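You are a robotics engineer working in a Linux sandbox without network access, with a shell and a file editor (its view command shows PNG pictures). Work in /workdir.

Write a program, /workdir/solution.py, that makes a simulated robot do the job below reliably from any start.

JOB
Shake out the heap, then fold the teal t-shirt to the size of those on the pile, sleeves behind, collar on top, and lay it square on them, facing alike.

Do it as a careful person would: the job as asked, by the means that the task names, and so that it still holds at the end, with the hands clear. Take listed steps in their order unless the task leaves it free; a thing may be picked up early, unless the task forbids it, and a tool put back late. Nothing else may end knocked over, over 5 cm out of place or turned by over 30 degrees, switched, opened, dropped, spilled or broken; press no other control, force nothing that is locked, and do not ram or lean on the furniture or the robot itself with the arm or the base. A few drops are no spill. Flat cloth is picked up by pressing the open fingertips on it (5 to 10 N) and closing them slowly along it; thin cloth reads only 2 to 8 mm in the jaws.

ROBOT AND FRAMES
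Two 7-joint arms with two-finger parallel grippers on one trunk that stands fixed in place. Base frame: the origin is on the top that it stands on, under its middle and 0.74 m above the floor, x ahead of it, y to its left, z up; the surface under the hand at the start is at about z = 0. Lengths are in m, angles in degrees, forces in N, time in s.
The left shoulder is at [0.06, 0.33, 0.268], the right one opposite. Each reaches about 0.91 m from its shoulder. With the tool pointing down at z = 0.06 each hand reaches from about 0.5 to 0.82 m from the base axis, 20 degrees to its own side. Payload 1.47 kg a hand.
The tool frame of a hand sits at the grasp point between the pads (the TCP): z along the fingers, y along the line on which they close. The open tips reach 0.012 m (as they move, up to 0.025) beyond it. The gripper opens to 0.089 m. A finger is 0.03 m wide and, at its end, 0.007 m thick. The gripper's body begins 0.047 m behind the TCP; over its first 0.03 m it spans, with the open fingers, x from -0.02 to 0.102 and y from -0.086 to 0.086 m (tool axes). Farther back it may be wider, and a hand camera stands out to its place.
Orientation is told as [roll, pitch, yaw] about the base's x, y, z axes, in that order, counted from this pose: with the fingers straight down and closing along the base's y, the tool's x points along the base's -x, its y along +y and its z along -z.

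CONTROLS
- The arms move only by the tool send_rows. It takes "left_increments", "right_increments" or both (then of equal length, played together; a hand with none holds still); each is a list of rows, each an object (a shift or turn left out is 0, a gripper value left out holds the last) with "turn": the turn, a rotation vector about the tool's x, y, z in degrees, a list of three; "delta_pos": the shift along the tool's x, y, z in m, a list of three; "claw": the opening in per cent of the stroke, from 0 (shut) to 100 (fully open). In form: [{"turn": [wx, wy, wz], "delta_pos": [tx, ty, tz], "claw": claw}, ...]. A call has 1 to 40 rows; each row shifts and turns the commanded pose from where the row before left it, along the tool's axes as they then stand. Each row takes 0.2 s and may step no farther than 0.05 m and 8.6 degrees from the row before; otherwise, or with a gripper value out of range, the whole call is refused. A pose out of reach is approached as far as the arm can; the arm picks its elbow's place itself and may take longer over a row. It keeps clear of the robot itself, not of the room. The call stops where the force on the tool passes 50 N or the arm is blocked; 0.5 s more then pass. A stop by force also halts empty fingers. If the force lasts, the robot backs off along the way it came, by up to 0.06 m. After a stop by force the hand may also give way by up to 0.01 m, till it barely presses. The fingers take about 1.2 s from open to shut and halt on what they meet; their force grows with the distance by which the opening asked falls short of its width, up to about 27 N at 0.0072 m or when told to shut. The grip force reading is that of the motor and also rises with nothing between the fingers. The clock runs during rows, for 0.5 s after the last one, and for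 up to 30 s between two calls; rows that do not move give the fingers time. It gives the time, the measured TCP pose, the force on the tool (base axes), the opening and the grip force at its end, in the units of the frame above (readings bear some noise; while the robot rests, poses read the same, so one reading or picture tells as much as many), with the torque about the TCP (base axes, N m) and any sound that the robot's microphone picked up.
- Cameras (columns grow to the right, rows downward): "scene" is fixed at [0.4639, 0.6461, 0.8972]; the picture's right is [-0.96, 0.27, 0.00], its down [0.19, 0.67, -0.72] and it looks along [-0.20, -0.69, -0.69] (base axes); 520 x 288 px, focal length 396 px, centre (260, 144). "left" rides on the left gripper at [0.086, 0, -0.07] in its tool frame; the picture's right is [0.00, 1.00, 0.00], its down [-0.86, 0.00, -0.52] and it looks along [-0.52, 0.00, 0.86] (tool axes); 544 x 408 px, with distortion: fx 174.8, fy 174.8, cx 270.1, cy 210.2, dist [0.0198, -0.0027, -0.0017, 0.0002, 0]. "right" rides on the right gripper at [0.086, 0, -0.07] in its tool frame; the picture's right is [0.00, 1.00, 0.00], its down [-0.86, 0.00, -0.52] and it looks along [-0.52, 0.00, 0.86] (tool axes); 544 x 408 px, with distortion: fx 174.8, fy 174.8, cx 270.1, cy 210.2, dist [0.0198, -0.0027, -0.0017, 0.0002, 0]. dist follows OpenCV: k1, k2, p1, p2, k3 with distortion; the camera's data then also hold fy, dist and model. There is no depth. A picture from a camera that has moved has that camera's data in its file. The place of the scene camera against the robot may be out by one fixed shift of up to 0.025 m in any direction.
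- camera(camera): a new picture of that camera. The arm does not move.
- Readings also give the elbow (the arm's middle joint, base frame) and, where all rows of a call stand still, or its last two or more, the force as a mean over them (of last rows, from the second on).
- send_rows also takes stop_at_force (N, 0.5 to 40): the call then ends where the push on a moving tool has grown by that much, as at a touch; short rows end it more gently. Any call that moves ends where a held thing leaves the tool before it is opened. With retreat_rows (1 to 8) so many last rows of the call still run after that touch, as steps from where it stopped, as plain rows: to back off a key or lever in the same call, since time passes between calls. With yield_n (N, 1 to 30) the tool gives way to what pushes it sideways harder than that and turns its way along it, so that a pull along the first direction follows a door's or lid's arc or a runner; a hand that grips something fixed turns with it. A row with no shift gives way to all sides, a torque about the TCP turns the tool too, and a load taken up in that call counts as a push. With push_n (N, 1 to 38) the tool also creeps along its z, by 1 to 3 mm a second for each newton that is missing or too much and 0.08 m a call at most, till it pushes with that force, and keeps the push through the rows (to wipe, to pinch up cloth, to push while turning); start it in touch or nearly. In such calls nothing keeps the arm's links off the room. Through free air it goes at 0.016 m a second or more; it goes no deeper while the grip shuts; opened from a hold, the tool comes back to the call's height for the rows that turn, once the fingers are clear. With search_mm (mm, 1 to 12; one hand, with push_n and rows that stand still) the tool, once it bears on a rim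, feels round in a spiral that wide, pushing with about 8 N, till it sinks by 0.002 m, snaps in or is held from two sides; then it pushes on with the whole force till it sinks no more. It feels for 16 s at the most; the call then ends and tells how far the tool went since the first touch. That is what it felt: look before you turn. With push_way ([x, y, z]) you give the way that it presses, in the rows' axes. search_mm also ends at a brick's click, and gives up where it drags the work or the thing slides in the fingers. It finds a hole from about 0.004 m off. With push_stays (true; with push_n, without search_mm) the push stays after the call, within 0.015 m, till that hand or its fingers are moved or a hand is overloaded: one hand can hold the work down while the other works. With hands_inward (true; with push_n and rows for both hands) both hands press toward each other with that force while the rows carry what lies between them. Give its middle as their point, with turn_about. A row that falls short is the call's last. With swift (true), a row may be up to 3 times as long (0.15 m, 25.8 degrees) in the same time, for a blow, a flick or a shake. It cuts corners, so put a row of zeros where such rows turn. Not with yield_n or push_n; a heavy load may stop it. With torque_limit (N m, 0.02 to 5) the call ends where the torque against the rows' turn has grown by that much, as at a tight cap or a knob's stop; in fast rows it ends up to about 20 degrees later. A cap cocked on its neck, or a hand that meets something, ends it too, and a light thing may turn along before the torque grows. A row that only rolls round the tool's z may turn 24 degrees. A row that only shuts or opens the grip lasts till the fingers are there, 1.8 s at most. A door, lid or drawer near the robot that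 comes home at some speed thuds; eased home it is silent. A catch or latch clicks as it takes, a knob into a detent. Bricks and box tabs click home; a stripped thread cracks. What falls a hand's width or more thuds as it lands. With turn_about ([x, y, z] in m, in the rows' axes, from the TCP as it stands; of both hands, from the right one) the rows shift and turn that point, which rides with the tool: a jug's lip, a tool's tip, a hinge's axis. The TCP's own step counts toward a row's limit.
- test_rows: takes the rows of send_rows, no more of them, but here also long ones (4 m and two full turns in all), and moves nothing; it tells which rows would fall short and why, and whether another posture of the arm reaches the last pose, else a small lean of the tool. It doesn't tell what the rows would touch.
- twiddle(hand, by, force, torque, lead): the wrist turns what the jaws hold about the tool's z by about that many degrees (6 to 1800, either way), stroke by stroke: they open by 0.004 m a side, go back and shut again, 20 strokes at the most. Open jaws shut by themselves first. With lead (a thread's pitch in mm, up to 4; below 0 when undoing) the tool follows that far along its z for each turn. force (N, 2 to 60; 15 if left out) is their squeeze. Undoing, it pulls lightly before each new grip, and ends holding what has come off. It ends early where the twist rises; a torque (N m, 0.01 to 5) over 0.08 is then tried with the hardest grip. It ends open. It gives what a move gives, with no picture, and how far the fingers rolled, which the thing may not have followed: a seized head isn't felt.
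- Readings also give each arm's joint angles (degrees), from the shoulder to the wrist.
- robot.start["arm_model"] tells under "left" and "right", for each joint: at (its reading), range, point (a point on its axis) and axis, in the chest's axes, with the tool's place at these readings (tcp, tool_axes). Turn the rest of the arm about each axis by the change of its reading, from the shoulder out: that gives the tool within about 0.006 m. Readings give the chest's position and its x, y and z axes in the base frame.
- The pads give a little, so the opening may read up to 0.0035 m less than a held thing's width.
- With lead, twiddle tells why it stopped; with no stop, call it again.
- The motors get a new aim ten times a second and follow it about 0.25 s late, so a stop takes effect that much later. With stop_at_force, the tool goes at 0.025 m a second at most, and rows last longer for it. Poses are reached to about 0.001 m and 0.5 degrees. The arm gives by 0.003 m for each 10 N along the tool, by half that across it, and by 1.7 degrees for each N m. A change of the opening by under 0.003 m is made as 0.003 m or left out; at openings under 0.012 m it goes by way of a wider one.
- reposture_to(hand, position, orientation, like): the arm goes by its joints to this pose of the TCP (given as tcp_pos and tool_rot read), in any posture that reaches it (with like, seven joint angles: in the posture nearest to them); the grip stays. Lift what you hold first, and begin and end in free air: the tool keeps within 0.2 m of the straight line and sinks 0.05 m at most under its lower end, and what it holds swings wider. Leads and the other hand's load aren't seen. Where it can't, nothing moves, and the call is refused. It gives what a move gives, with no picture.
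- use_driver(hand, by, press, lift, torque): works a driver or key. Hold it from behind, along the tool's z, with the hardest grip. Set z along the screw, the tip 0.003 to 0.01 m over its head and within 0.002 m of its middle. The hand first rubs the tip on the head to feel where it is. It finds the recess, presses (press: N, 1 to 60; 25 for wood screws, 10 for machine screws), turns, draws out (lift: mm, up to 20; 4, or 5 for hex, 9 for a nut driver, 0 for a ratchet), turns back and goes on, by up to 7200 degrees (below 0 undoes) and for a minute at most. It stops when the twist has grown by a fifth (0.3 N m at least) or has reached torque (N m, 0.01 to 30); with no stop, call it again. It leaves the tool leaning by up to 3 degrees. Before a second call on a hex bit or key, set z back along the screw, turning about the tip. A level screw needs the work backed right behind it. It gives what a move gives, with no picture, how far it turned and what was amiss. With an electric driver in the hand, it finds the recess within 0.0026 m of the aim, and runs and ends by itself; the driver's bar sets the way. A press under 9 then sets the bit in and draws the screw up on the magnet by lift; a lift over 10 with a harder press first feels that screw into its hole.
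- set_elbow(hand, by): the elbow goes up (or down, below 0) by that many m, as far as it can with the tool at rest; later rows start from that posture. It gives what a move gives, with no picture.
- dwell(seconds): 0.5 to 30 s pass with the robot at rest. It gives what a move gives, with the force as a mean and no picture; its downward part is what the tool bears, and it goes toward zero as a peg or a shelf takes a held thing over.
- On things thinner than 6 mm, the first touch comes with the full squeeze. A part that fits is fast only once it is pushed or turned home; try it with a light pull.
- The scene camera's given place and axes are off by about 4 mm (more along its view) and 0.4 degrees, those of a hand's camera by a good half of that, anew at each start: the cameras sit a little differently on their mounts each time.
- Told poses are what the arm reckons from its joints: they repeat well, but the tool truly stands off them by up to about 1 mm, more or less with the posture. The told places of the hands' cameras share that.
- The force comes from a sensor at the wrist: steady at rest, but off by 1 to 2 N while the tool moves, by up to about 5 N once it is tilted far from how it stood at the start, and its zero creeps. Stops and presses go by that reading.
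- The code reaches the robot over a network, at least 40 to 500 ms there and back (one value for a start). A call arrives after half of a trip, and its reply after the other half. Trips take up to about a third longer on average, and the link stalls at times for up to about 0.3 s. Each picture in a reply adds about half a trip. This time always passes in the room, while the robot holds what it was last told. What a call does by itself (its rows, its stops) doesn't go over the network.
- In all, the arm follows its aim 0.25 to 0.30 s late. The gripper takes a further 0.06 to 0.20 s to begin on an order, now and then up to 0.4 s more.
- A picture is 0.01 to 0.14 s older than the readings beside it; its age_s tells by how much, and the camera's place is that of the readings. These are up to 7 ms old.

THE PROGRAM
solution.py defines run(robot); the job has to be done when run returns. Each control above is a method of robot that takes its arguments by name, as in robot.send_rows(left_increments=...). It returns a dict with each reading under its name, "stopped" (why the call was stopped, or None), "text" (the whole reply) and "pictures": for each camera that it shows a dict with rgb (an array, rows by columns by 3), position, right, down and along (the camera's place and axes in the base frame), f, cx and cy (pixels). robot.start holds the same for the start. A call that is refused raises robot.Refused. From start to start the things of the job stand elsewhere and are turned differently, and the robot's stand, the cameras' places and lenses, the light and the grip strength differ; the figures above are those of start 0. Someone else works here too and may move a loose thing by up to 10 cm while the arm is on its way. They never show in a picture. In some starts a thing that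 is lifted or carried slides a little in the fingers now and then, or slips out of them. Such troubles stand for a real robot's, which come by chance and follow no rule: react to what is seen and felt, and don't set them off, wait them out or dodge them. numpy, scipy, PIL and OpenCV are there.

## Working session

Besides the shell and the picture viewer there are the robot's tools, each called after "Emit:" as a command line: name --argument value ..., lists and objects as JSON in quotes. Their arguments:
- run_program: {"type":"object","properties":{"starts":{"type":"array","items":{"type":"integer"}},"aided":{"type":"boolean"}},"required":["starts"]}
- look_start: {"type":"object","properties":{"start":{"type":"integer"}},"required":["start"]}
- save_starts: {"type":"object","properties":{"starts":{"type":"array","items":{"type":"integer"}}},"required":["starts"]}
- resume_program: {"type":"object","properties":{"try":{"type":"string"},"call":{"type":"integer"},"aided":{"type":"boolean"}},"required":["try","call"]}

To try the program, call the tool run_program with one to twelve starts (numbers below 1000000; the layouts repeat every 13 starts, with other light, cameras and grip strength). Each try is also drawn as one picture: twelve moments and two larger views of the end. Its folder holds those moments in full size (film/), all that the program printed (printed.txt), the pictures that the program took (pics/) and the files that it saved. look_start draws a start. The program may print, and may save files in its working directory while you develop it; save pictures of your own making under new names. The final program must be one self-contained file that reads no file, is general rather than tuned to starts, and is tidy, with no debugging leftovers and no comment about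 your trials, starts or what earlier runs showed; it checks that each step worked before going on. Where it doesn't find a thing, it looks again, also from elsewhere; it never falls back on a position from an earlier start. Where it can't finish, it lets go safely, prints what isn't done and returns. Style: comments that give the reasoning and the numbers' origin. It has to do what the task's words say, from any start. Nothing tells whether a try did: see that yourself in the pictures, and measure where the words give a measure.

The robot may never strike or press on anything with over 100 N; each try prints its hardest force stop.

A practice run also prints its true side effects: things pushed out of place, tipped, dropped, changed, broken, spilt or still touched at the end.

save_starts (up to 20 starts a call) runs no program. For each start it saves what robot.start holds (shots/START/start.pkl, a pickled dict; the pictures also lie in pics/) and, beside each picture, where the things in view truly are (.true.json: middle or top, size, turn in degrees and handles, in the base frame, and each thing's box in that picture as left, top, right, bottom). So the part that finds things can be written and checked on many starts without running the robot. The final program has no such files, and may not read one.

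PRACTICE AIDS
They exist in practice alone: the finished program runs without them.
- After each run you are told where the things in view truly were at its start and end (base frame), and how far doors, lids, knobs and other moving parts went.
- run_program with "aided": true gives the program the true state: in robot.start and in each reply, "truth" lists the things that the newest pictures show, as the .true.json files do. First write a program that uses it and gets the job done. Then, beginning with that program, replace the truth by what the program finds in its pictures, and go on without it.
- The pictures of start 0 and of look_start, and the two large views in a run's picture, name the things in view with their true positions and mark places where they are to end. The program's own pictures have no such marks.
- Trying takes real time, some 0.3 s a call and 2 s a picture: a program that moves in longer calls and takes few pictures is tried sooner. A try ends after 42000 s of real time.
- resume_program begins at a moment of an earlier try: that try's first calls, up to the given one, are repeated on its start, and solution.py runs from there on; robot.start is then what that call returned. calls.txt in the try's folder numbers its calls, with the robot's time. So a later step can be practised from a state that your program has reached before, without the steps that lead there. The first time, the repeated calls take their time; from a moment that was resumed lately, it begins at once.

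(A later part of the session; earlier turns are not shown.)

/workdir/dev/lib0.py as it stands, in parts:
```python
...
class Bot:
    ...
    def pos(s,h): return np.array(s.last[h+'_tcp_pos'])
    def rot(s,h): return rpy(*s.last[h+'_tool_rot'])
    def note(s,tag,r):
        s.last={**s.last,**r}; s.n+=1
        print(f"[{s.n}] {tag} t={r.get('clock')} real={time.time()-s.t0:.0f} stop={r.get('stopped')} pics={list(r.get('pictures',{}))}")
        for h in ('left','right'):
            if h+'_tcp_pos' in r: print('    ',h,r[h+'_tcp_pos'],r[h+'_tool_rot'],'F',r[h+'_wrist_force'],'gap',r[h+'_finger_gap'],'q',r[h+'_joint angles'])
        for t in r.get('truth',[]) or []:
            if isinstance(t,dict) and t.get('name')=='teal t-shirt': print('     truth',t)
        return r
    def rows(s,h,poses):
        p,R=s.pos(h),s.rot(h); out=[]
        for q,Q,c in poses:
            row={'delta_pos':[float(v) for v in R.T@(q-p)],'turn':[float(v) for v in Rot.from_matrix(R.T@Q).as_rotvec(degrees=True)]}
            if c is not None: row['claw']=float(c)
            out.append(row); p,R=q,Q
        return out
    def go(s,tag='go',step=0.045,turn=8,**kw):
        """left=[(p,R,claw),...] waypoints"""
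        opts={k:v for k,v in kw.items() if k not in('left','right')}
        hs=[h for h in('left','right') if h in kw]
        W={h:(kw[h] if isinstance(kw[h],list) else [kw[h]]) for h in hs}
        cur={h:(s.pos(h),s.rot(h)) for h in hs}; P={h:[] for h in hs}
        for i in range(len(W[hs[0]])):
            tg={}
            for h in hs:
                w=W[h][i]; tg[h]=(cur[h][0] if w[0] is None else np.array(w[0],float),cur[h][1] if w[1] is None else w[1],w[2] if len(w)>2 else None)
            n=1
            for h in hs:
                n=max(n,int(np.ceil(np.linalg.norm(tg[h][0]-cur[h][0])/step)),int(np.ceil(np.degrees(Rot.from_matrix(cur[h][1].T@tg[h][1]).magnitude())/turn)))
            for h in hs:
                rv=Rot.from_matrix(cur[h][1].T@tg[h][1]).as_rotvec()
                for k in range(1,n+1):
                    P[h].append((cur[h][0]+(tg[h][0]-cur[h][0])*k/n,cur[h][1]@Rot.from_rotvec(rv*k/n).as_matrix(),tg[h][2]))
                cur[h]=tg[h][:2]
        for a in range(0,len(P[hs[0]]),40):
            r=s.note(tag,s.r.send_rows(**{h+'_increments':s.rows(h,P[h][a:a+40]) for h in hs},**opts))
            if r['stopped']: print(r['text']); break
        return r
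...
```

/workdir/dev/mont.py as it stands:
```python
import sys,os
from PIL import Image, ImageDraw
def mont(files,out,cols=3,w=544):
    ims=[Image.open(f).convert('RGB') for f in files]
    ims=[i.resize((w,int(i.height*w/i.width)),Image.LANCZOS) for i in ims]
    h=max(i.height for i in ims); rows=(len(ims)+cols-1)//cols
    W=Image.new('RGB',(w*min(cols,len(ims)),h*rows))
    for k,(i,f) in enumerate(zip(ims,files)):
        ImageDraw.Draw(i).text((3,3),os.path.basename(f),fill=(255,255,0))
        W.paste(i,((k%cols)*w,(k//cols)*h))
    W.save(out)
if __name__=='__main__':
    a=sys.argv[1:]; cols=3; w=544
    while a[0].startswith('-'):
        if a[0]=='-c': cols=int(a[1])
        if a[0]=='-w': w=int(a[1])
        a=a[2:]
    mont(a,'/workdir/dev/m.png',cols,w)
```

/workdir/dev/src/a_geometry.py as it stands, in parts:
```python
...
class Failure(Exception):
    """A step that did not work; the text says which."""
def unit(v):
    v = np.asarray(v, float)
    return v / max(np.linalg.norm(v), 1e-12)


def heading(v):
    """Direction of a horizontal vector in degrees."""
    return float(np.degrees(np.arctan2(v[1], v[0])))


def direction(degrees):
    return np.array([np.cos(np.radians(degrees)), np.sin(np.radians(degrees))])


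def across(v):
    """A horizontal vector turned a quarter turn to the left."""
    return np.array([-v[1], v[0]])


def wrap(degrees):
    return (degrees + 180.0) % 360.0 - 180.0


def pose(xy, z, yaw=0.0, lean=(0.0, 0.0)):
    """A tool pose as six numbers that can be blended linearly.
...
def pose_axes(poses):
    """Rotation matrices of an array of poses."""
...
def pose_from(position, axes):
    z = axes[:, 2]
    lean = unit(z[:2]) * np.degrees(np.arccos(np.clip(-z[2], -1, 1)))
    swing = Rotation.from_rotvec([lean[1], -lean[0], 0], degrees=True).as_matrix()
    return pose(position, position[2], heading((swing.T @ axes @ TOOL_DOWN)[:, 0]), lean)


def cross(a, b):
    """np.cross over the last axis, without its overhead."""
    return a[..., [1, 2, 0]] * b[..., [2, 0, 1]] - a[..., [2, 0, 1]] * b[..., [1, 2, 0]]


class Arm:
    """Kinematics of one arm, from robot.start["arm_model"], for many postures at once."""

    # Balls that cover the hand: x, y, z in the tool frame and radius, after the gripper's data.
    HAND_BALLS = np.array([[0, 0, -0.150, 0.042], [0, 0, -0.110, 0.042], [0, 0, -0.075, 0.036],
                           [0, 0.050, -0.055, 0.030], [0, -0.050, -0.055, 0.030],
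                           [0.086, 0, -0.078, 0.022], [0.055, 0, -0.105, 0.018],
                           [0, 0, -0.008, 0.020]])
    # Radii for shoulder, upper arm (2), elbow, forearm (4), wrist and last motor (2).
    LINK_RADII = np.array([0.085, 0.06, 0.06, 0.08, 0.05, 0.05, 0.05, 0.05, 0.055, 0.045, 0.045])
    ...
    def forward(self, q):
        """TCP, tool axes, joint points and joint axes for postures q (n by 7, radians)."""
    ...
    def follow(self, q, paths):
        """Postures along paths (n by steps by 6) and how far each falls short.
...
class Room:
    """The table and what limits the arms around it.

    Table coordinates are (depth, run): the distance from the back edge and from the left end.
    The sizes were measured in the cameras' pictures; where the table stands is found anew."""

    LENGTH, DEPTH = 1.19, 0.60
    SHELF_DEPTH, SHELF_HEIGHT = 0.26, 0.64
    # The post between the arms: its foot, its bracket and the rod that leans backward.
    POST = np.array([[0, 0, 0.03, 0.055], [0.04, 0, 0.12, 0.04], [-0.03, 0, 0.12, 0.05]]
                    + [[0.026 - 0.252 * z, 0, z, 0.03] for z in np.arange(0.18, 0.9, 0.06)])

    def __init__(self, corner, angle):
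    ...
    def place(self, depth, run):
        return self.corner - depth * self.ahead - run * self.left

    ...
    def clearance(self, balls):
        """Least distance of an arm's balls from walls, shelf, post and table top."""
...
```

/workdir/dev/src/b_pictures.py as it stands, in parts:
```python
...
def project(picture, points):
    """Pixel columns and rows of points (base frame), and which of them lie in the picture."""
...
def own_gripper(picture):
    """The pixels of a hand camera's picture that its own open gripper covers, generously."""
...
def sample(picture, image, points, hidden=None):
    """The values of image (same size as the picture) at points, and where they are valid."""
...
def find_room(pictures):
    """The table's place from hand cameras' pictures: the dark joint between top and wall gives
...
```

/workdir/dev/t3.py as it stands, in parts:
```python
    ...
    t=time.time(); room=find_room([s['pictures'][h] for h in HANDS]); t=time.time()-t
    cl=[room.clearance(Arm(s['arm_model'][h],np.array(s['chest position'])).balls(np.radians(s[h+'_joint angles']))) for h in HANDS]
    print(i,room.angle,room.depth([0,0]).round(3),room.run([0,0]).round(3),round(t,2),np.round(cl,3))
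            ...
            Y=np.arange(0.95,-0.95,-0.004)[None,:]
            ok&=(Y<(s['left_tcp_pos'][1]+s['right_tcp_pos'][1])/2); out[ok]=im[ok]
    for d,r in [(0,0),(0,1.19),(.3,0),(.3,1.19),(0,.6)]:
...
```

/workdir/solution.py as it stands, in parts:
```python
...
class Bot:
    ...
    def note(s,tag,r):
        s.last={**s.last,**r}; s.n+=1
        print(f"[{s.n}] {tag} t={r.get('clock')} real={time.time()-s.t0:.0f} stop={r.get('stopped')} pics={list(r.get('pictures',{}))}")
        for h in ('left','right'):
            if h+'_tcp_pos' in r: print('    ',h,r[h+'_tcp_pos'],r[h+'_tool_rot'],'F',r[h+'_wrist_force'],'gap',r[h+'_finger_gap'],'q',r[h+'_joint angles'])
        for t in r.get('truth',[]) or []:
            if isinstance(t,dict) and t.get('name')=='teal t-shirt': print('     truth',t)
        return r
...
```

View /workdir/dev/m.png

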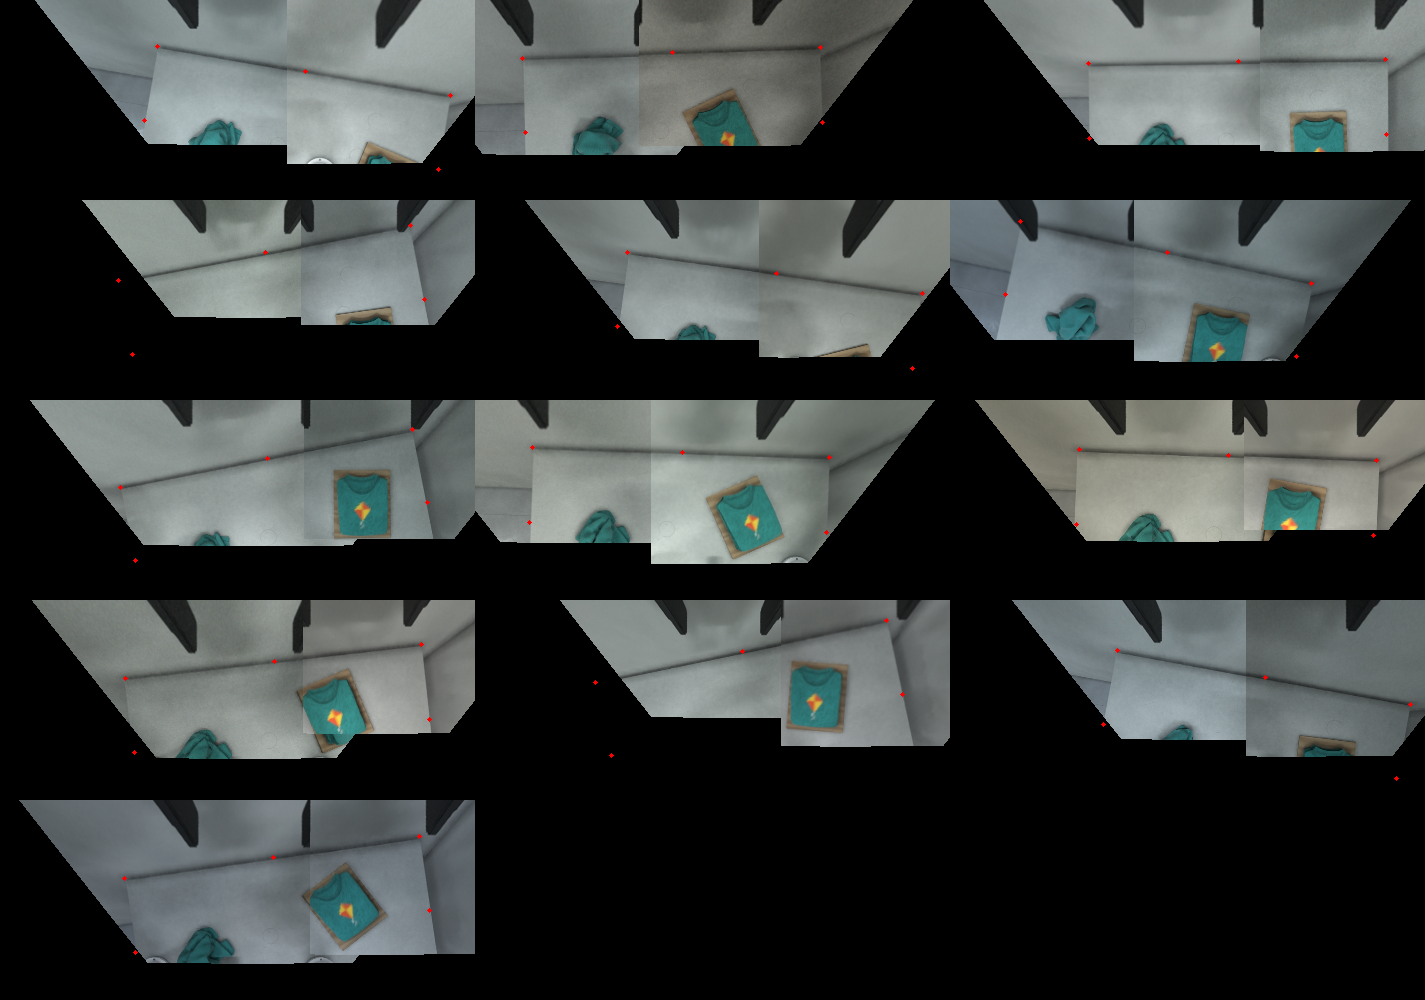

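```bash
cd /workdir && cat > dev/src/c_body.py <<'EOF'


# ---------------------------------------------------------------- moving the arms

def tip_reach(opening):
    """How far the fingertips stand beyond the TCP: they swing on links 0.055 m long, from
    0.012 m when open to 0.025 m when nearly shut."""
    return np.sqrt(0.055 ** 2 - (opening / 2 - 0.009) ** 2) - 0.030


def subdivide(waypoints, step, turn):
    """Poses along waypoints (... by m by 6), at most step m and turn degrees apart.

    All leading entries share the number of poses, so that two hands stay in time. Also gives
    the index of the pose at which each waypoint after the first is reached."""
    legs = np.diff(waypoints, axis=-2)
    need = np.maximum(np.linalg.norm(legs[..., :3], axis=-1) / step,
                      (np.abs(legs[..., 3]) + np.linalg.norm(legs[..., 4:], axis=-1)) / turn)
    counts = np.maximum(1, np.ceil(need.reshape(-1, need.shape[-1]).max(0) - 1e-6)).astype(int)
    parts = [waypoints[..., i, None, :] + legs[..., i, None, :] * (np.arange(1, n + 1) / n)[:, None]
             for i, n in enumerate(counts)]
    return np.concatenate(parts, axis=-2), np.cumsum(counts) - 1


def nearest(balls_a, balls_b):
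    """Least gap between two arms' balls; leading axes broadcast."""
    gaps = np.linalg.norm(balls_a[..., :, None, :] - balls_b[..., None, :, :], axis=-1)
    return (gaps - Arm.RADII[:, None] - Arm.RADII).min((-1, -2))


class Body:
    """The two arms: absolute poses, routes that are checked against the room, and pictures."""

    WANTED_MARGIN = 0.02     # more clearance than this earns a route nothing
    LEAST_MARGIN = -0.002    # the balls are a little larger than the links

    def __init__(self, robot):
        self.robot = robot
        self.reading = dict(robot.start)
        chest = np.array(robot.start["chest position"])
        self.arms = {h: Arm(robot.start["arm_model"][h], chest) for h in HANDS}
        self.aim = {h: self.measured(h) for h in HANDS}
        self.room = None

    def measured(self, hand):
        axes = Rotation.from_euler("xyz", self.reading[hand + "_tool_rot"], degrees=True).as_matrix()
        return pose_from(self.reading[hand + "_tcp_pos"], axes @ TOOL_DOWN)

    def joints(self, hand):
        return np.radians(self.reading[hand + "_joint angles"])

    def balls(self, hand):
        return self.arms[hand].balls(self.joints(hand))

    def gap(self, hand):
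        return self.reading[hand + "_finger_gap"]

    def force(self, hand):
        return np.array(self.reading[hand + "_wrist_force"])

    def picture(self, camera):
        return self.robot.camera(camera=camera)["pictures"][camera]

    # ---- checking routes

    def margins(self, hand, paths):
        """For paths (n by steps by 6): the room each leaves at each step, and the arm's balls.

        Nearness to a joint's limit (1 degree counts as 2 mm) and poses out of reach count as
        lack of room, too."""
        arm = self.arms[hand]
        q, short = arm.follow(self.joints(hand), paths)
        balls = arm.balls(q)
        spare = np.degrees(np.minimum(q - arm.limits[:, 0], arm.limits[:, 1] - q))
        spare[..., 3] = np.minimum(spare[..., 3], np.degrees(q[..., 3]) - 30)   # a stretched elbow
        own = balls[..., Arm.FIRST_HAND_BALL - 3:, :]
        column = np.hypot(np.linalg.norm(own[..., :2] - arm.base, axis=-1),
                          np.maximum(own[..., 2] - 0.30, 0)) - 0.07 - Arm.RADII[Arm.FIRST_HAND_BALL - 3:]
        other = np.hypot(np.linalg.norm(balls[..., :2] - self.arms[OTHER[hand]].base, axis=-1),
                         np.maximum(balls[..., 2] - 0.30, 0)) - 0.065 - Arm.RADII
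        margin = np.minimum.reduce([self.room.clearance(balls), 0.002 * (spare.min(-1) - 4),
                                    column.min(-1), other.min(-1), 0.03 - 10 * short])
        return margin, balls

    def choose(self, routes, costs=None, check_idle=True):
        """The best of several routes for one hand, or the best pair for two.

        routes maps a hand to an array (n by m by 6) of waypoints, costs to their drawbacks, in
        seconds. Returns the index of each hand's route and the least margin on the way."""
        hands = list(routes)
        full = [np.concatenate([np.broadcast_to(self.aim[h], (len(routes[h]), 1, 6)), routes[h]], 1)
                for h in hands]
        paths = np.split(subdivide(np.concatenate(full), 0.06, 20)[0], [len(full[0])])
        # A hand that starts in a tight spot may leave it: the shortfall is forgiven at first.
        fade = np.clip(1.3 - 0.3 * np.arange(paths[0].shape[1]), 0, 1)
        kept = []
        for h, way, path in zip(hands, full, paths):
            margin, balls = self.margins(h, path)
            now = self.margins(h, self.aim[h][None, None])[0][0, 0]
            margin = (margin + max(0, self.WANTED_MARGIN - now) * fade).min(1)
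            legs = np.diff(way, axis=1)
            cost = np.maximum(np.linalg.norm(legs[..., :3], axis=2) / 0.4,
                              np.linalg.norm(legs[..., 3:], axis=2) / 80).sum(1)
            cost = cost + (costs[h] if costs else 0)
            best = np.argsort(cost + self.penalty(margin))[:14 if len(hands) == 2 else 40]
            kept.append((best, margin[best], cost[best], balls[best]))
        forgiven = max(0, self.WANTED_MARGIN - nearest(self.balls("left"), self.balls("right"))) * fade
        if len(hands) == 1:
            best, margin, cost, balls = kept[0]
            if check_idle:
                margin = np.minimum(margin, (nearest(balls, self.balls(OTHER[hands[0]])) + forgiven).min(1))
            i = np.argmin(cost + self.penalty(margin))
            return {hands[0]: best[i]}, margin[i]
        (best_a, margin_a, cost_a, balls_a), (best_b, margin_b, cost_b, balls_b) = kept
        between = np.array([(nearest(a, balls_b) + forgiven).min(1) for a in balls_a])
        total = (cost_a + self.penalty(margin_a))[:, None] + cost_b + self.penalty(margin_b)
        i, j = np.unravel_index(np.argmin(total + self.penalty(between)), total.shape)
        return {hands[0]: best_a[i], hands[1]: best_b[j]}, min(margin_a[i], margin_b[j], between[i, j])

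    def penalty(self, margin):
        return (100 * np.maximum(0, self.WANTED_MARGIN - margin)
                + (margin < self.LEAST_MARGIN) * (100 - 1000 * margin))

    def plan(self, routes, costs=None, what="a move"):
        """As choose, but gives the waypoints, and fails where even the best has no room."""
        routes = {h: np.asarray(r, float) for h, r in routes.items()}
        picks, margin = self.choose(routes, costs)
        if margin < self.LEAST_MARGIN:
            raise Failure(f"the arms have no room for {what} ({margin:.3f} m)")
        return {h: routes[h][i] for h, i in picks.items()}

    # ---- sending rows

    def send(self, paths, openings=None, **options):
        """Plays poses, one a row. openings maps a hand to one opening in m, or one for each row."""
        count = len(next(iter(paths.values())))
        for first in range(0, count, 40):
            rows = {}
            for hand, path in paths.items():
                poses = np.vstack([self.aim[hand], path[first:first + 40]])
                back = pose_axes(poses).swapaxes(1, 2)
                shifts = (back[:-1] @ np.diff(poses[:, :3], axis=0)[..., None])[..., 0]
                turns = Rotation.from_matrix(back[:-1] @ back[1:].swapaxes(1, 2)).as_rotvec(degrees=True)
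                rows[hand] = [{"delta_pos": s.tolist(), "turn": t.tolist()} for s, t in zip(shifts, turns)]
                if openings and hand in openings:
                    for row, opening in zip(rows[hand], np.broadcast_to(openings[hand], count)[first:]):
                        row["claw"] = float(np.clip(100 * opening / STROKE, 0, 100))
                self.aim[hand] = poses[-1]
            reply = self.robot.send_rows(**{h + "_increments": r for h, r in rows.items()}, **options)
            self.reading.update(reply)
            for hand in paths:
                now = self.measured(hand)
                now[3] = self.aim[hand][3] + wrap(now[3] - self.aim[hand][3])
                # Under load the arm gives way, so there the pose asked for is the better guess.
                loaded = np.linalg.norm(self.force(hand)) > 3 and np.linalg.norm((now - self.aim[hand])[:3]) < 0.01
                if reply["stopped"] or "push_n" in options or not loaded:
                    self.aim[hand] = now
            if reply["stopped"]:
                return reply["stopped"]
        return None

    def move(self, routes, openings=None, speed=0.22, rest=0, **options):
        """Goes through waypoints at speed (m/s), then stands still for rest rows."""
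        hands = list(routes)
        ways = np.array([np.vstack([self.aim[h], routes[h]]) for h in hands])
        swift = speed > 0.245
        # A row lasts 0.2 s, and may turn by 8.6 degrees (a swift one by 25.8).
        paths = subdivide(ways, speed * 0.2, 20 if swift else 8.2)[0]
        if swift:
            # Half steps at both ends, so that the hand sets off and arrives gently.
            first, last = (ways[:, :1] + paths[:, :1]) / 2, paths[:, -1:]
            before = paths[:, -2:-1] if paths.shape[1] > 1 else first
            paths = np.concatenate([first, paths[:, :-1], (before + last) / 2, last], 1)
            options["swift"] = True
        paths = np.concatenate([paths] + [paths[:, -1:]] * rest, 1)
        return self.send(dict(zip(hands, paths)), openings, **options)

    def go(self, routes, openings=None, **options):
        """As move, for moves that nothing should stop."""
        stopped = self.move(routes, openings, **options)
        if stopped:
            raise Failure(stopped)

    def grip(self, openings, rows=1):
        """Only opens or shuts; such a row lasts till the fingers are there."""
        self.send({h: np.tile(self.aim[h], (rows, 1)) for h in openings}, openings)
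EOF
cat > dev/fake.py <<'EOF'
"""kinematic stand-in for the robot (no cloth)"""
import pickle,sys,numpy as np
sys.path.insert(0,'/workdir/dev')
class Fake:
    class Refused(Exception): pass
    def __init__(s,i,G):
        s.G=G; s.start=pickle.load(open(f'/workdir/shots/{i}/start.pkl','rb')); s.state={k:v for k,v in s.start.items() if k not in('pictures',)}
        s.arms={h:G['Arm'](s.start['arm_model'][h],np.array(s.start['chest position'])) for h in G['HANDS']}
        s.q={h:s.arms[h].at.copy() for h in s.arms}; s.clock=0; s.render=None
    def send_rows(s,**kw):
        Rot=s.G['Rotation']; n=0
        for h in s.arms:
            rows=kw.get(h+'_increments')
            if not rows: continue
            n=len(rows); assert n<=40
            p,R,_,_=s.arms[h].forward(s.q[h][None]); p,R=p[0],R[0]; P=[]; k=3 if kw.get('swift') else 1
            for r in rows:
                assert np.linalg.norm(r['delta_pos'])<=0.05*k+1e-9,r; assert np.linalg.norm(r['turn'])<=8.6*k,r
                p=p+R@r['delta_pos']; R=R@Rot.from_rotvec(r['turn'],degrees=True).as_matrix(); P.append(s.G['pose_from'](p,R))
                if 'claw' in r: s.state[h+'_finger_gap']=max(0.004,r['claw']*0.00089)
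            q,e=s.arms[h].follow(s.q[h],np.array(P+P[-1:])[None]); s.q[h]=q[0,-1]
            p,R,_,_=s.arms[h].forward(s.q[h][None])
            s.state[h+'_tcp_pos']=p[0].round(4).tolist(); s.state[h+'_tool_rot']=Rot.from_matrix(R[0]@s.G['TOOL_DOWN']).as_euler('xyz',degrees=True).round(2).tolist(); s.state[h+'_joint angles']=np.degrees(s.q[h]).round(1).tolist()
        s.clock+=0.2*n+0.6; s.state['clock']=round(s.clock,1)
        return {**s.state,'pictures':{}}
    def camera(s,camera):
        p=dict(s.start['pictures'][camera])
        if camera!='scene':
            t,R,_,_=s.arms[camera].forward(s.q[camera][None]); t,R=t[0],R[0]
            p.update(position=t+R@[0.086,0,-0.07],right=R@[0,1,0],down=R@[-0.856,0,-0.517],along=R@[-0.517,0,0.856])
        if s.render: p['rgb']=s.render(p)
        return {'pictures':{camera:p},'stopped':None}
def load(extra=''):
    import glob
    G={}; exec(compile(''.join(open(f).read() for f in sorted(glob.glob('/workdir/dev/src/*.py')))+extra,'src','exec'),G); return G
EOF
cat > dev/t4.py <<'EOF'
from fake import *
G=load(); globals().update(G)
import itertools,time
# how high can each hand hang the shirt at table places?
for i in (2,0,10,1,5,7):
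    b=Body(Fake(i,G)); b.room=room=find_room([b.robot.start['pictures'][h] for h in HANDS])
    B=room.run([0,0])>0.6
    for h in HANDS:
        out=[]
        for run in ((0.25,0.35,0.45,0.55)):
          row=[]
          for depth in (0.18,0.25,0.32):
            xy=room.place(depth,run); best=None
            for z in (0.62,0.56,0.5,0.45,0.4,0.35,0.3):
                R=[[pose(xy,0.2,yaw,(0,0))*[1,1,1,.6,1,1]+[0,0,0,0,*(direction(a)*l*.3)],pose(xy,z,yaw,direction(a)*l)] for yaw in range(-180,181,60) for l,a in [(0,0)]+[(l,a) for l in (45,70,90) for a in range(0,360,45)]]
                R=np.array(R); k,m=b.choose({h:R},check_idle=False)
                if m>0.008: best=(z,R[k[h]][-1][3:].round(0).astype(int).tolist()); break
            row.append(best)
          print(i,h,run,xy.round(2),row)
EOF
cd dev; time python3 t4.py
```

```text
2 left 0.25 [0.18 0.14] [(0.56, [60, 64, 64]), (0.56, [60, 64, 64]), (0.62, [60, 49, 49])]
2 left 0.35 [0.18 0.04] [(0.56, [0, 90, 0]), (0.56, [0, 64, 64]), (0.62, [-60, 70, 0])]
2 left 0.45 [ 0.18 -0.06] [(0.56, [0, 90, 0]), (0.56, [0, 64, 64]), (0.62, [0, 64, -64])]
2 left 0.55 [ 0.18 -0.16] [(0.56, [0, 90, 0]), (0.56, [0, 64, -64]), (0.62, [-60, 70, 0])]
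2 right 0.25 [0.18 0.14] [(0.56, [60, 0, 90]), (0.56, [60, 0, 90]), (0.56, [180, 0, 90])]
2 right 0.35 [0.18 0.04] [(0.56, [60, 64, 64]), (0.56, [60, 0, 90]), (0.62, [120, 64, 64])]
2 right 0.45 [ 0.18 -0.06] [(0.56, [60, 64, 64]), (0.56, [60, 0, 90]), (0.62, [60, 49, 49])]
2 right 0.55 [ 0.18 -0.16] [(0.56, [60, 64, 64]), (0.56, [60, 0, 90]), (0.62, [180, 45, 0])]
0 left 0.25 [0.21 0.13] [(0.56, [0, 90, 0]), (0.56, [60, 90, 0]), (0.62, [0, 0, -45])]
0 left 0.35 [0.19 0.03] [(0.56, [0, 90, 0]), (0.56, [0, 64, 64]), (0.62, [0, 32, -32])]
0 left 0.45 [ 0.17 -0.07] [(0.56, [0, 90, 0]), (0.56, [0, 70, 0]), (0.62, [0, 32, -32])]
0 left 0.55 [ 0.16 -0.17] [(0.56, [0, 90, 0]), (0.56, [0, 64, -64]), (0.62, [-60, 32, -32])]
0 right 0.25 [0.21 0.13] [(0.56, [120, 0, 90]), (0.5, [180, 0, 90]), (0.56, [180, -90, 0])]
0 right 0.35 [0.19 0.03] [(0.56, [120, 0, 90]), (0.56, [120, 0, 90]), (0.62, [180, 64, 64])]
0 right 0.45 [ 0.17 -0.07] [(0.56, [120, 0, 90]), (0.56, [120, 0, 90]), (0.56, [60, -64, 64])]
0 right 0.55 [ 0.16 -0.17] [(0.56, [60, 0, 90]), (0.56, [60, 0, 90]), (0.62, [180, 45, 0])]
10 left 0.25 [0.16 0.16] [(0.56, [60, 64, 64]), (0.56, [60, 64, 64]), (0.62, [120, 32, 32])]
10 left 0.35 [0.18 0.06] [(0.56, [0, 90, 0]), (0.56, [60, 90, 0]), (0.62, [60, 70, 0])]
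10 left 0.45 [ 0.2  -0.04] [(0.56, [0, 90, 0]), (0.56, [0, 90, 0]), (0.62, [60, 64, -64])]
10 left 0.55 [ 0.22 -0.14] [(0.56, [0, 90, 0]), (0.56, [0, 90, 0]), (0.62, [60, 90, 0])]
10 right 0.25 [0.16 0.16] [(0.56, [120, 0, 90]), (0.5, [120, -64, 64]), (0.56, [180, -90, 0])]
10 right 0.35 [0.18 0.06] [(0.56, [60, 0, 90]), (0.56, [60, 0, 90]), (0.62, [60, 0, 90])]
10 right 0.45 [ 0.2  -0.04] [(0.56, [60, 0, 90]), (0.56, [60, 0, 90]), (0.62, [120, 45, 0])]
10 right 0.55 [ 0.22 -0.14] [(0.56, [60, 0, 90]), (0.56, [60, 0, 90]), (0.62, [120, 45, 0])]
1 left 0.25 [0.21 0.5 ] [(0.56, [0, 90, 0]), (0.56, [0, 49, -49]), (0.62, [0, 32, -32])]
1 left 0.35 [0.21 0.4 ] [(0.56, [-60, 64, -64]), (0.56, [0, 49, -49]), (0.62, [-60, 32, -32])]
1 left 0.45 [0.21 0.3 ] [(0.56, [-60, 64, -64]), (0.56, [-60, 0, -90]), (0.5, [-60, -64, 64])]
1 left 0.55 [0.22 0.2 ] [(0.56, [-60, 64, -64]), (0.56, [-60, 0, -90]), (0.62, [-120, 49, 49])]
1 right 0.25 [0.21 0.5 ] [None, None, None]
1 right 0.35 [0.21 0.4 ] [(0.56, [60, 64, 64]), (0.56, [0, 49, 49]), (0.62, [-60, 49, 49])]
1 right 0.45 [0.21 0.3 ] [(0.56, [60, 64, 64]), (0.56, [0, 49, 49]), (0.62, [-120, 49, 49])]
1 right 0.55 [0.22 0.2 ] [(0.56, [0, 90, 0]), (0.56, [0, 90, 0]), (0.62, [-60, 32, 32])]
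5 left 0.25 [0.3  0.49] [(0.56, [0, 90, 0]), (0.56, [0, 70, 0]), (0.62, [0, 32, -32])]
5 left 0.35 [0.28 0.39] [(0.56, [0, 90, 0]), (0.56, [0, 49, -49]), (0.62, [0, 32, -32])]
5 left 0.45 [0.26 0.29] [(0.56, [0, 90, 0]), (0.56, [0, 49, -49]), (0.62, [0, 32, 32])]
5 left 0.55 [0.24 0.19] [(0.56, [-60, 0, -90]), (0.56, [-60, 0, -90]), (0.62, [-60, 49, 49])]
5 right 0.25 [0.3  0.49] [None, None, None]
5 right 0.35 [0.28 0.39] [(0.56, [0, 64, 64]), (0.56, [60, 64, 64]), (0.62, [0, 64, 64])]
5 right 0.45 [0.26 0.29] [(0.56, [0, 90, 0]), (0.56, [60, 90, 0]), (0.62, [-60, 49, 49])]
5 right 0.55 [0.24 0.19] [(0.56, [0, 90, 0]), (0.56, [0, 70, 0]), (0.62, [-60, 70, 0])]
7 left 0.25 [0.23 0.48] [(0.56, [0, 90, 0]), (0.56, [0, 70, 0]), (0.62, [0, 32, -32])]
7 left 0.35 [0.23 0.38] [(0.56, [-60, 64, -64]), (0.56, [0, 49, -49]), (0.62, [-60, 0, -90])]
7 left 0.45 [0.23 0.28] [(0.56, [-60, 64, -64]), (0.56, [-60, 0, -90]), (0.62, [-120, 32, 32])]
7 left 0.55 [0.22 0.18] [(0.56, [-60, 64, -64]), (0.56, [-60, 0, -90]), (0.62, [-60, 49, 49])]
7 right 0.25 [0.23 0.48] [None, None, None]
7 right 0.35 [0.23 0.38] [(0.56, [60, 64, 64]), (0.56, [0, 49, 49]), (0.62, [-180, 49, 49])]
7 right 0.45 [0.23 0.28] [(0.56, [0, 90, 0]), (0.56, [0, 49, 49]), (0.62, [60, 49, 49])]
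7 right 0.55 [0.22 0.18] [(0.56, [0, 90, 0]), (0.56, [0, 70, 0]), (0.62, [-60, 32, 32])]
real	0m24.612s
user	0m21.764s
sys	0m2.852s
```

```bash
cd /workdir && cat > dev/src/d_sight.py <<'EOF'


# ---------------------------------------------------------------- seeing the table from above

CELL = 0.002                                # the size of a cell of the top view, about one pixel
CAMERA_PLACE = np.array([0.086, 0, -0.07])  # a hand camera in the tool frame, and its axes
CAMERA_AXES = np.array([[0, 1, 0], [-0.856, 0, -0.517], [-0.517, 0, 0.856]])


def tealness(rgb):
    """Green over red: about 0.7 on the shirts, in light and shade, and under 0.2 on all else."""
    rgb = cv2.GaussianBlur(rgb, (0, 0), 0.7).astype(np.float32)
    return (rgb[..., 1] - rgb[..., 0]) / (rgb[..., 1] + 8)


def warmth(rgb):
    """Red over blue: about 0.8 on the print, 0.45 on the wooden board, near 0 on the table."""
    rgb = cv2.GaussianBlur(rgb, (0, 0), 0.7).astype(np.float32)
    return (rgb[..., 0] - rgb[..., 2]) / (rgb[..., 0] + 8)


def covered_by_arms(picture, balls, radii):
    mask = np.zeros(picture["rgb"].shape[:2], np.uint8)
    ring = np.stack([np.cos(np.arange(12) * np.pi / 6), np.sin(np.arange(12) * np.pi / 6)], 1)
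    for centre, radius in zip(balls, radii):
        ray = centre - picture["position"]
        if ray @ picture["along"] < 0.2 * np.linalg.norm(ray):
            continue
        side = unit(np.cross(ray, picture["down"]))
        u, v, _ = project(picture, centre + radius * ring @ [side, unit(np.cross(ray, side))])
        outline = np.clip(np.stack([u, v], 1), -2000, 2000).astype(np.int32)
        cv2.fillPoly(mask, [cv2.convexHull(outline)], 1)
    return mask > 0


class TopView:
    """Pictures laid onto a level plane. Rows run away from the wall, columns to the right."""

    def __init__(self, room, shots, height=0.004):
        self.room = room
        self.shots = shots
        self.origin = np.array([-0.03, -0.08])     # depth and run of the first cell
        depth, run = np.meshgrid(np.arange(-0.03, room.DEPTH + 0.06, CELL),
                                 np.arange(-0.08, room.LENGTH + 0.02, CELL), indexing="ij")
        self.xy = room.place(depth[..., None], run[..., None])
        points = np.dstack([self.xy, np.full(depth.shape, height)])
        self.rgb = np.zeros(depth.shape + (3,), np.uint8)
        self.teal = np.zeros(depth.shape, np.float32)
        self.warm = np.zeros(depth.shape, np.float32)
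        self.least_teal = np.full(depth.shape, 9, np.float32)
        best = np.zeros(depth.shape)
        for picture, hidden in shots:
            rgb, seen = sample(picture, picture["rgb"], points, hidden)
            teal = tealness(rgb)
            # Each cell is taken from the picture that looks down on it most steeply.
            rays = picture["position"] - points
            steep = seen * rays[..., 2] / np.linalg.norm(rays, axis=2)
            use = steep > best
            best = np.maximum(best, steep)
            self.rgb[use], self.teal[use], self.warm[use] = rgb[use], teal[use], warmth(rgb)[use]
            self.least_teal[seen] = np.minimum(self.least_teal, np.maximum(teal, warmth(rgb) - 0.2))[seen]
        self.seen = best > 0
        self.least_teal[~self.seen] = 0

    def cell(self, xy):
        """Row and column (not rounded) of base frame points."""
        return (np.stack([self.room.depth(xy), self.room.run(xy)], -1) - self.origin) / CELL

    def at(self, image, xy):
        rc = np.rint(self.cell(xy)).astype(int)
        return image[np.clip(rc[..., 0], 0, image.shape[0] - 1), np.clip(rc[..., 1], 0, image.shape[1] - 1)]


def largest_part(mask):
    labels, count = ndimage.label(mask)
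    if not count:
        return mask
    return labels == 1 + np.argmax(np.bincount(labels.ravel())[1:])


class Eyes:
    """Takes the hand cameras to where they see a stretch of the table."""

    def __init__(self, body):
        self.body = body
        self.lens = {h: body.robot.start["pictures"][h] for h in HANDS}
        self.blind = {h: own_gripper(self.lens[h]) for h in HANDS}

    def shot(self, hand):
        """A picture, and the pixels in it that the robot itself covers."""
        picture = self.body.picture(hand)
        own = Arm.FIRST_HAND_BALL - 3
        balls = np.vstack([self.body.balls(OTHER[hand]), self.body.balls(hand)[:own]])
        radii = np.concatenate([Arm.RADII, Arm.RADII[:own]]) + 0.005
        return picture, self.blind[hand] | covered_by_arms(picture, balls, radii)

    def viewpoints(self, hand, points, centres, heights=(0.30, 0.37)):
        """Routes to poses with the camera over one of centres, and what each misses of points."""
        aim = self.body.aim[hand]
        goals = np.array([pose(c, z, yaw, -tilt * direction(yaw))
                          for c in centres for z in heights for tilt in (0, 14, 28)
                          for yaw in self.body.room.angle + np.arange(-180, 180, 45)])
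        axes = pose_axes(goals)
        cameras = goals[:, :3].copy()
        goals[:, :3] -= axes @ CAMERA_PLACE
        targets = np.column_stack([points, np.zeros(len(points))])
        costs = []
        for camera, tool in zip(cameras, axes):
            right, down, along = CAMERA_AXES @ tool.T
            u, v, seen = project({**self.lens[hand], "position": camera, "right": right,
                                  "down": down, "along": along}, targets)
            seen[seen] = ~self.blind[hand][v[seen].astype(int), u[seen].astype(int)]
            slant = np.linalg.norm(targets[:, :2] - camera[:2], axis=1) / camera[2]
            costs.append(25 * (1 - seen.mean()) + 3 * slant.mean())
        order = np.argsort(costs)[:70]
        routes, route_costs = [], []
        for goal, cost in zip(goals[order], np.array(costs)[order]):
            for yaw in yaws_near(goal[3], aim[3], 360):
                routes.append(over_the_top(aim, pose(goal, goal[2], yaw, goal[4:])))
                route_costs.append(cost)
        return np.array(routes), np.array(route_costs)


def yaws_near(yaw, now, period):
    """The yaws that equal yaw but for whole periods, within 300 degrees of now."""
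    first = now + (yaw - now) % period - 360
    return [y for y in first + np.arange(0, 720, period) if abs(y - now) <= 300]


def over_the_top(start, goal, clear=0.11):
    """Waypoints from start to goal that keep the TCP at least clear above the table between."""
    up = start.copy()
    up[2] = max(start[2], clear)
    above = goal.copy()
    above[2] = max(goal[2], clear)
    return [up, above, goal]
EOF
cat > dev/dbg.py <<'EOF'


# ======== development logging (not part of the final program)
import time as _time, pickle as _pickle
from PIL import Image as _Image
_T0=_time.time()
class Logged:
    def __init__(s,robot):
        s.r=robot; s.start=robot.start; s.Refused=robot.Refused; s.n=0; s.truth=robot.start.get('truth'); s.clock=0
    def __getattr__(s,name):
        f=getattr(s.r,name)
        def call(**kw):
            r=f(**kw); s.n+=1
            if r.get('truth'): s.truth=r['truth']
            if name=='camera':
                print(f"[{s.n}] cam {kw['camera']}"); return r
            s.clock=r.get('clock')
            line=f"[{s.n}] t={r.get('clock')} real={_time.time()-_T0:.0f}"
            for h in HANDS:
                if h+'_increments' in kw or kw.get('hand')==h:
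                    line+=f" | {h[0].upper()} {np.round(r[h+'_tcp_pos'],3).tolist()} F{r[h+'_wrist_force']} g{r[h+'_finger_gap']*1000:.1f}"
            if r.get('stopped'): line+=' STOP '+r['stopped']
            for l in r.get('text','').split('\n'):
                if ':' not in l and l.strip() and not l.startswith('stopped'): line+=' ## '+l
            print(line)
            return r
        return call
    def shirt(s):
        for t in s.truth or []:
            if t['name']=='teal t-shirt': return t
    def say(s,tag):
        t=s.shirt()
        if t: print('   ',tag,'corners',t['own_corners'],'neck',t['neck'],'open',t['lies_open'],'top',t['top_z'])
_NV=[0]
def dump(view,tag,marks=(),lines=(),robot=None):
    im=view.rgb.copy()
    pt=lambda m:tuple(int(round(x)) for x in view.cell(np.asarray(m)[:2])[::-1])
    for m in marks: cv2.circle(im,pt(m),3,(255,0,0),-1)
    for l in lines: cv2.polylines(im,[np.array([pt(m) for m in l],np.int32)],False,(255,0,255),1)
    t=robot.shirt() if robot else None
    if t:
        for k,c in enumerate(t['own_corners']+[t['neck']]): cv2.putText(im,'hhssn'[k],pt(c),0,0.45,(255,255,0),1)
    _NV[0]+=1; name=f'v{_NV[0]:02d}_{tag}'
    _Image.fromarray(im).save(name+'.png')
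    _pickle.dump({'shots':view.shots,'corner':view.room.corner,'angle':view.room.angle,'truth':t},open(name+'.pkl','wb'))
    print('    view',name)
EOF
cat > dev/e2.py <<'EOF'

def grid_points(room,d0,d1,r0,r1):
    return np.array([room.place(d,r) for d in np.linspace(d0,d1,5) for r in np.linspace(r0,r1,7)])
def look(b,eyes,want):
    routes={};costs={}
    for h,pts in want.items():
        c=pts.mean(0); cs=[c+b.room.ahead*a+b.room.left*l for a in(-.08,0,.08) for l in(-.1,0,.1)]
        routes[h],costs[h]=eyes.viewpoints(h,pts,cs)
    b.go(b.plan(routes,costs,'a look'),{h:STROKE for h in want},speed=0.5)
    return [eyes.shot(h) for h in want]
def shirt_mask(view,rmax):
    m=(view.least_teal>0.33)&(view.room.run(view.xy)<rmax)
    return ndimage.binary_fill_holes(largest_part(ndimage.binary_opening(m,iterations=1)))
def tip_of(view,mask,u):
    P=view.xy[mask]; s=P@u; tip=P[s>s.max()-0.004].mean(0); d=np.linalg.norm(P-tip,axis=1)
    out=unit(P[d<0.025].mean(0)-P[d<0.07].mean(0)); return P[d<0.028].mean(0),out
def pinch(b,h,xy,closing,opening=0.055):
    routes=[];costs=[]
    for yaw in yaws_near(heading(closing)-90,b.aim[h][3],180):
        for tilt in (0,-15,15,-30,30):
            g=pose(xy,tip_reach(opening)+0.012+0.015*abs(np.sin(np.radians(tilt))),yaw,tilt*direction(yaw))
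            routes.append(over_the_top(b.aim[h],g)); costs.append(abs(tilt)/15)
    w=b.plan({h:routes},{h:np.array(costs)},'a pinch')[h]
    b.go({h:w},{h:opening},speed=0.45)
    low=w[-1]-[0,0,0.011,0,0,0]
    b.send({h:np.linspace(w[-1],low,3)[1:]})
    b.send({h:np.tile(b.aim[h],(8,1))},{h:np.r_[opening,np.linspace(opening,0,6),0]},push_n=7)
    b.grip({h:0})
def hang(b,h,places,z=0.58):
    a=b.aim[h]; routes=[];costs=[]
    for k,xy in enumerate(places):
      for zz in (z,z-0.03):
        for dy in range(-120,121,60):
            for l,d in [(l,d) for l in (45,70,90) for d in range(0,360,45)]:
                lean=l*direction(d)
                routes.append([pose(a[:2]*.7+xy*.3,0.25,a[3]+dy*.4,lean*.35),pose(xy,zz,a[3]+dy,lean)]); costs.append(k*0.5+(z-zz)*30)
    b.go(b.plan({h:routes},{h:np.array(costs)},'lifting'),speed=0.35)
def shake(b,h):
    a=b.aim[h]; d=a-[0,0,0.07,0,0,0]
    b.send({h:np.array([d,a,d,a,d,a,a])},swift=True)
def trail(b,h,xy,z):
    a=b.aim[h]; routes=[]
    for dy in range(-120,121,40):
        for f in (0,0.3,0.6,1):
            routes.append([pose(xy,z,a[3]+dy,a[4:]*f)])
    b.go(b.plan({h:routes},None,'trailing'),speed=0.3)
def run(robot):
    robot=Logged(robot)
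    b=Body(robot); room=b.room=find_room([robot.start['pictures'][h] for h in HANDS]); eyes=Eyes(b)
    print('room',room.corner,room.angle)
    B=room.run([0,0])>0.6
    shots=look(b,eyes,{'left':grid_points(room,.15,.5,.1,.45),'right':grid_points(room,.1,.58,.72,1.1)})
    v=TopView(room,shots); m=shirt_mask(v,0.62)
    g,out=tip_of(v,m,unit(room.ahead-room.left*0.5)); dump(v,'survey',[g],[[g,g+out*.05]],robot)
    pinch(b,'left',g,across(out))
    hang(b,'left',[room.place(d,r) for d in(.27,.22) for r in(.48,.42)])
    robot.say('hung'); shake(b,'left'); b.picture('scene'); robot.say('shaken')
    trail(b,'left',room.place(.2,.1),0.2); robot.say('trailed')
    v=TopView(room,look(b,eyes,{'right':grid_points(room,.1,.4,.35,.62)})); m=shirt_mask(v,0.68)
    g,out=tip_of(v,m,-room.left); dump(v,'tip1',[g],[[g,g+out*.05]],robot)
    pinch(b,'right',g,across(out))
    b.grip({'left':STROKE})
    b.go(b.plan({'left':[[pose(room.place(d,r),0.3,b.aim['left'][3]+dy)] for d in(.15,.25) for r in(0.0,-0.1) for dy in(-60,0,60)]}),speed=.5)
    hang(b,'right',[room.place(d,r) for d in(.25,.2) for r in((.36,.42) if B else (.25,.3,.35))])
    robot.say('hung'); shake(b,'right'); b.picture('scene'); robot.say('shaken')
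    trail(b,'right',room.place(.2,.7),0.2); robot.say('trailed')
    v=TopView(room,look(b,eyes,{'left':grid_points(room,.1,.4,.15,.45)})); m=shirt_mask(v,0.62)
    g,out=tip_of(v,m,room.left); dump(v,'tip2',[g],[[g,g+out*.05]],robot)
    pinch(b,'left',g,across(out))
    robot.say('end')
EOF
cat > dev/build.sh <<'EOF'
#!/bin/bash
# build.sh exp.py : sources + debug + experiment -> solution.py
cd /workdir/dev; cat src/*.py dbg.py "$@" > ../solution.py
EOF
chmod +x dev/build.sh
cat >> dev/fake.py <<'EOF'
def painter(G,polys):
    import cv2
    def render(p):
        im=np.full(p['rgb'].shape,150,np.uint8)
        for poly in polys():
            poly=np.asarray(poly); dense=np.concatenate([np.linspace(poly[i-1],poly[i],12) for i in range(len(poly))])
            u,v,_=G['project'](p,np.column_stack([dense,np.full(len(dense),.003)]))
            cv2.fillPoly(im,[np.clip(np.stack([u,v],1),-3000,3000).astype(np.int32)],(35,125,115))
        return im
    return render
EOF
cat > dev/t5.py <<'EOF'
from fake import *
import os,io,contextlib
G=load(open('dbg.py').read()+open('e2.py').read()); os.makedirs('/tmp/w',exist_ok=True); os.chdir('/tmp/w')
for i in range(13):
    f=Fake(i,G); room=G['find_room']([f.start['pictures'][h] for h in G['HANDS']])
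    f.render=painter(G,lambda:[[room.place(d,r) for d,r in ([(.3,.2),(.28,.35),(.45,.35),(.45,.2)] if f.clock<8 else [(.2,.2),(.2,.5),(.25,.52),(.3,.2)])]])
    o=io.StringIO()
    try:
        with contextlib.redirect_stdout(o): G['run'](f)
        print(i,'ok',f.clock)
    except G['Failure'] as e: print(i,e,f.clock)
print(o.getvalue())
EOF
cd dev; time python3 t5.py
```

```text
Traceback (most recent call last):
  File "/workdir/dev/t5.py", line 9, in <module>
    with contextlib.redirect_stdout(o): G['run'](f)
                                        ~~~~~~~~^^^
  File "src", line 701, in run
  File "src", line 648, in tip_of
ValueError: zero-size array to reduction operation maximum which has no identity

real	0m2.555s
user	0m2.212s
sys	0m0.452s
```

```bash
cd /workdir/dev; sed -i 's/    except G\[.Failure.\] as e: print(i,e,f.clock)/    except Exception as e: print(i,repr(e),f.clock)/' t5.py; time python3 t5.py; ./build.sh e2.py; sed -n 701p ../solution.py; python3 mont.py -c 2 -w 645 /tmp/w/v0[1-4]*.png
```

```text
0 ValueError('zero-size array to reduction operation maximum which has no identity') 37.0
1 ValueError('zero-size array to reduction operation maximum which has no identity') 17.6
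2 ValueError('zero-size array to reduction operation maximum which has no identity') 2.2
3 ValueError('zero-size array to reduction operation maximum which has no identity') 2.8000000000000003
4 ValueError('zero-size array to reduction operation maximum which has no identity') 2.4
5 ValueError('zero-size array to reduction operation maximum which has no identity') 18.200000000000003
6 ValueError('zero-size array to reduction operation maximum which has no identity') 19.0
7 ValueError('zero-size array to reduction operation maximum which has no identity') 18.2
8 ValueError('zero-size array to reduction operation maximum which has no identity') 2.0
9 ValueError('zero-size array to reduction operation maximum which has no identity') 1.8000000000000003
10 ValueError('zero-size array to reduction operation maximum which has no identity') 2.8000000000000003
11 ValueError('zero-size array to reduction operation maximum which has no identity') 2.2
12 ValueError('zero-size array to reduction operation maximum which has no identity') 2.4
room [0.43759132 0.45028306] 8.0
[1] t=2.4 real=12 | L [0.16, 0.134, 0.3] F[0.0, 0.0, 0.0] g89.0 | R [0.24, -0.365, 0.268] F[0.0, 0.0, 0.0] g89.0
[2] cam left
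[3] cam right

    g,out=tip_of(v,m,room.left); dump(v,'tip2',[g],[[g,g+out*.05]],robot)
real	0m12.126s
user	0m11.444s
sys	0m0.946s
```

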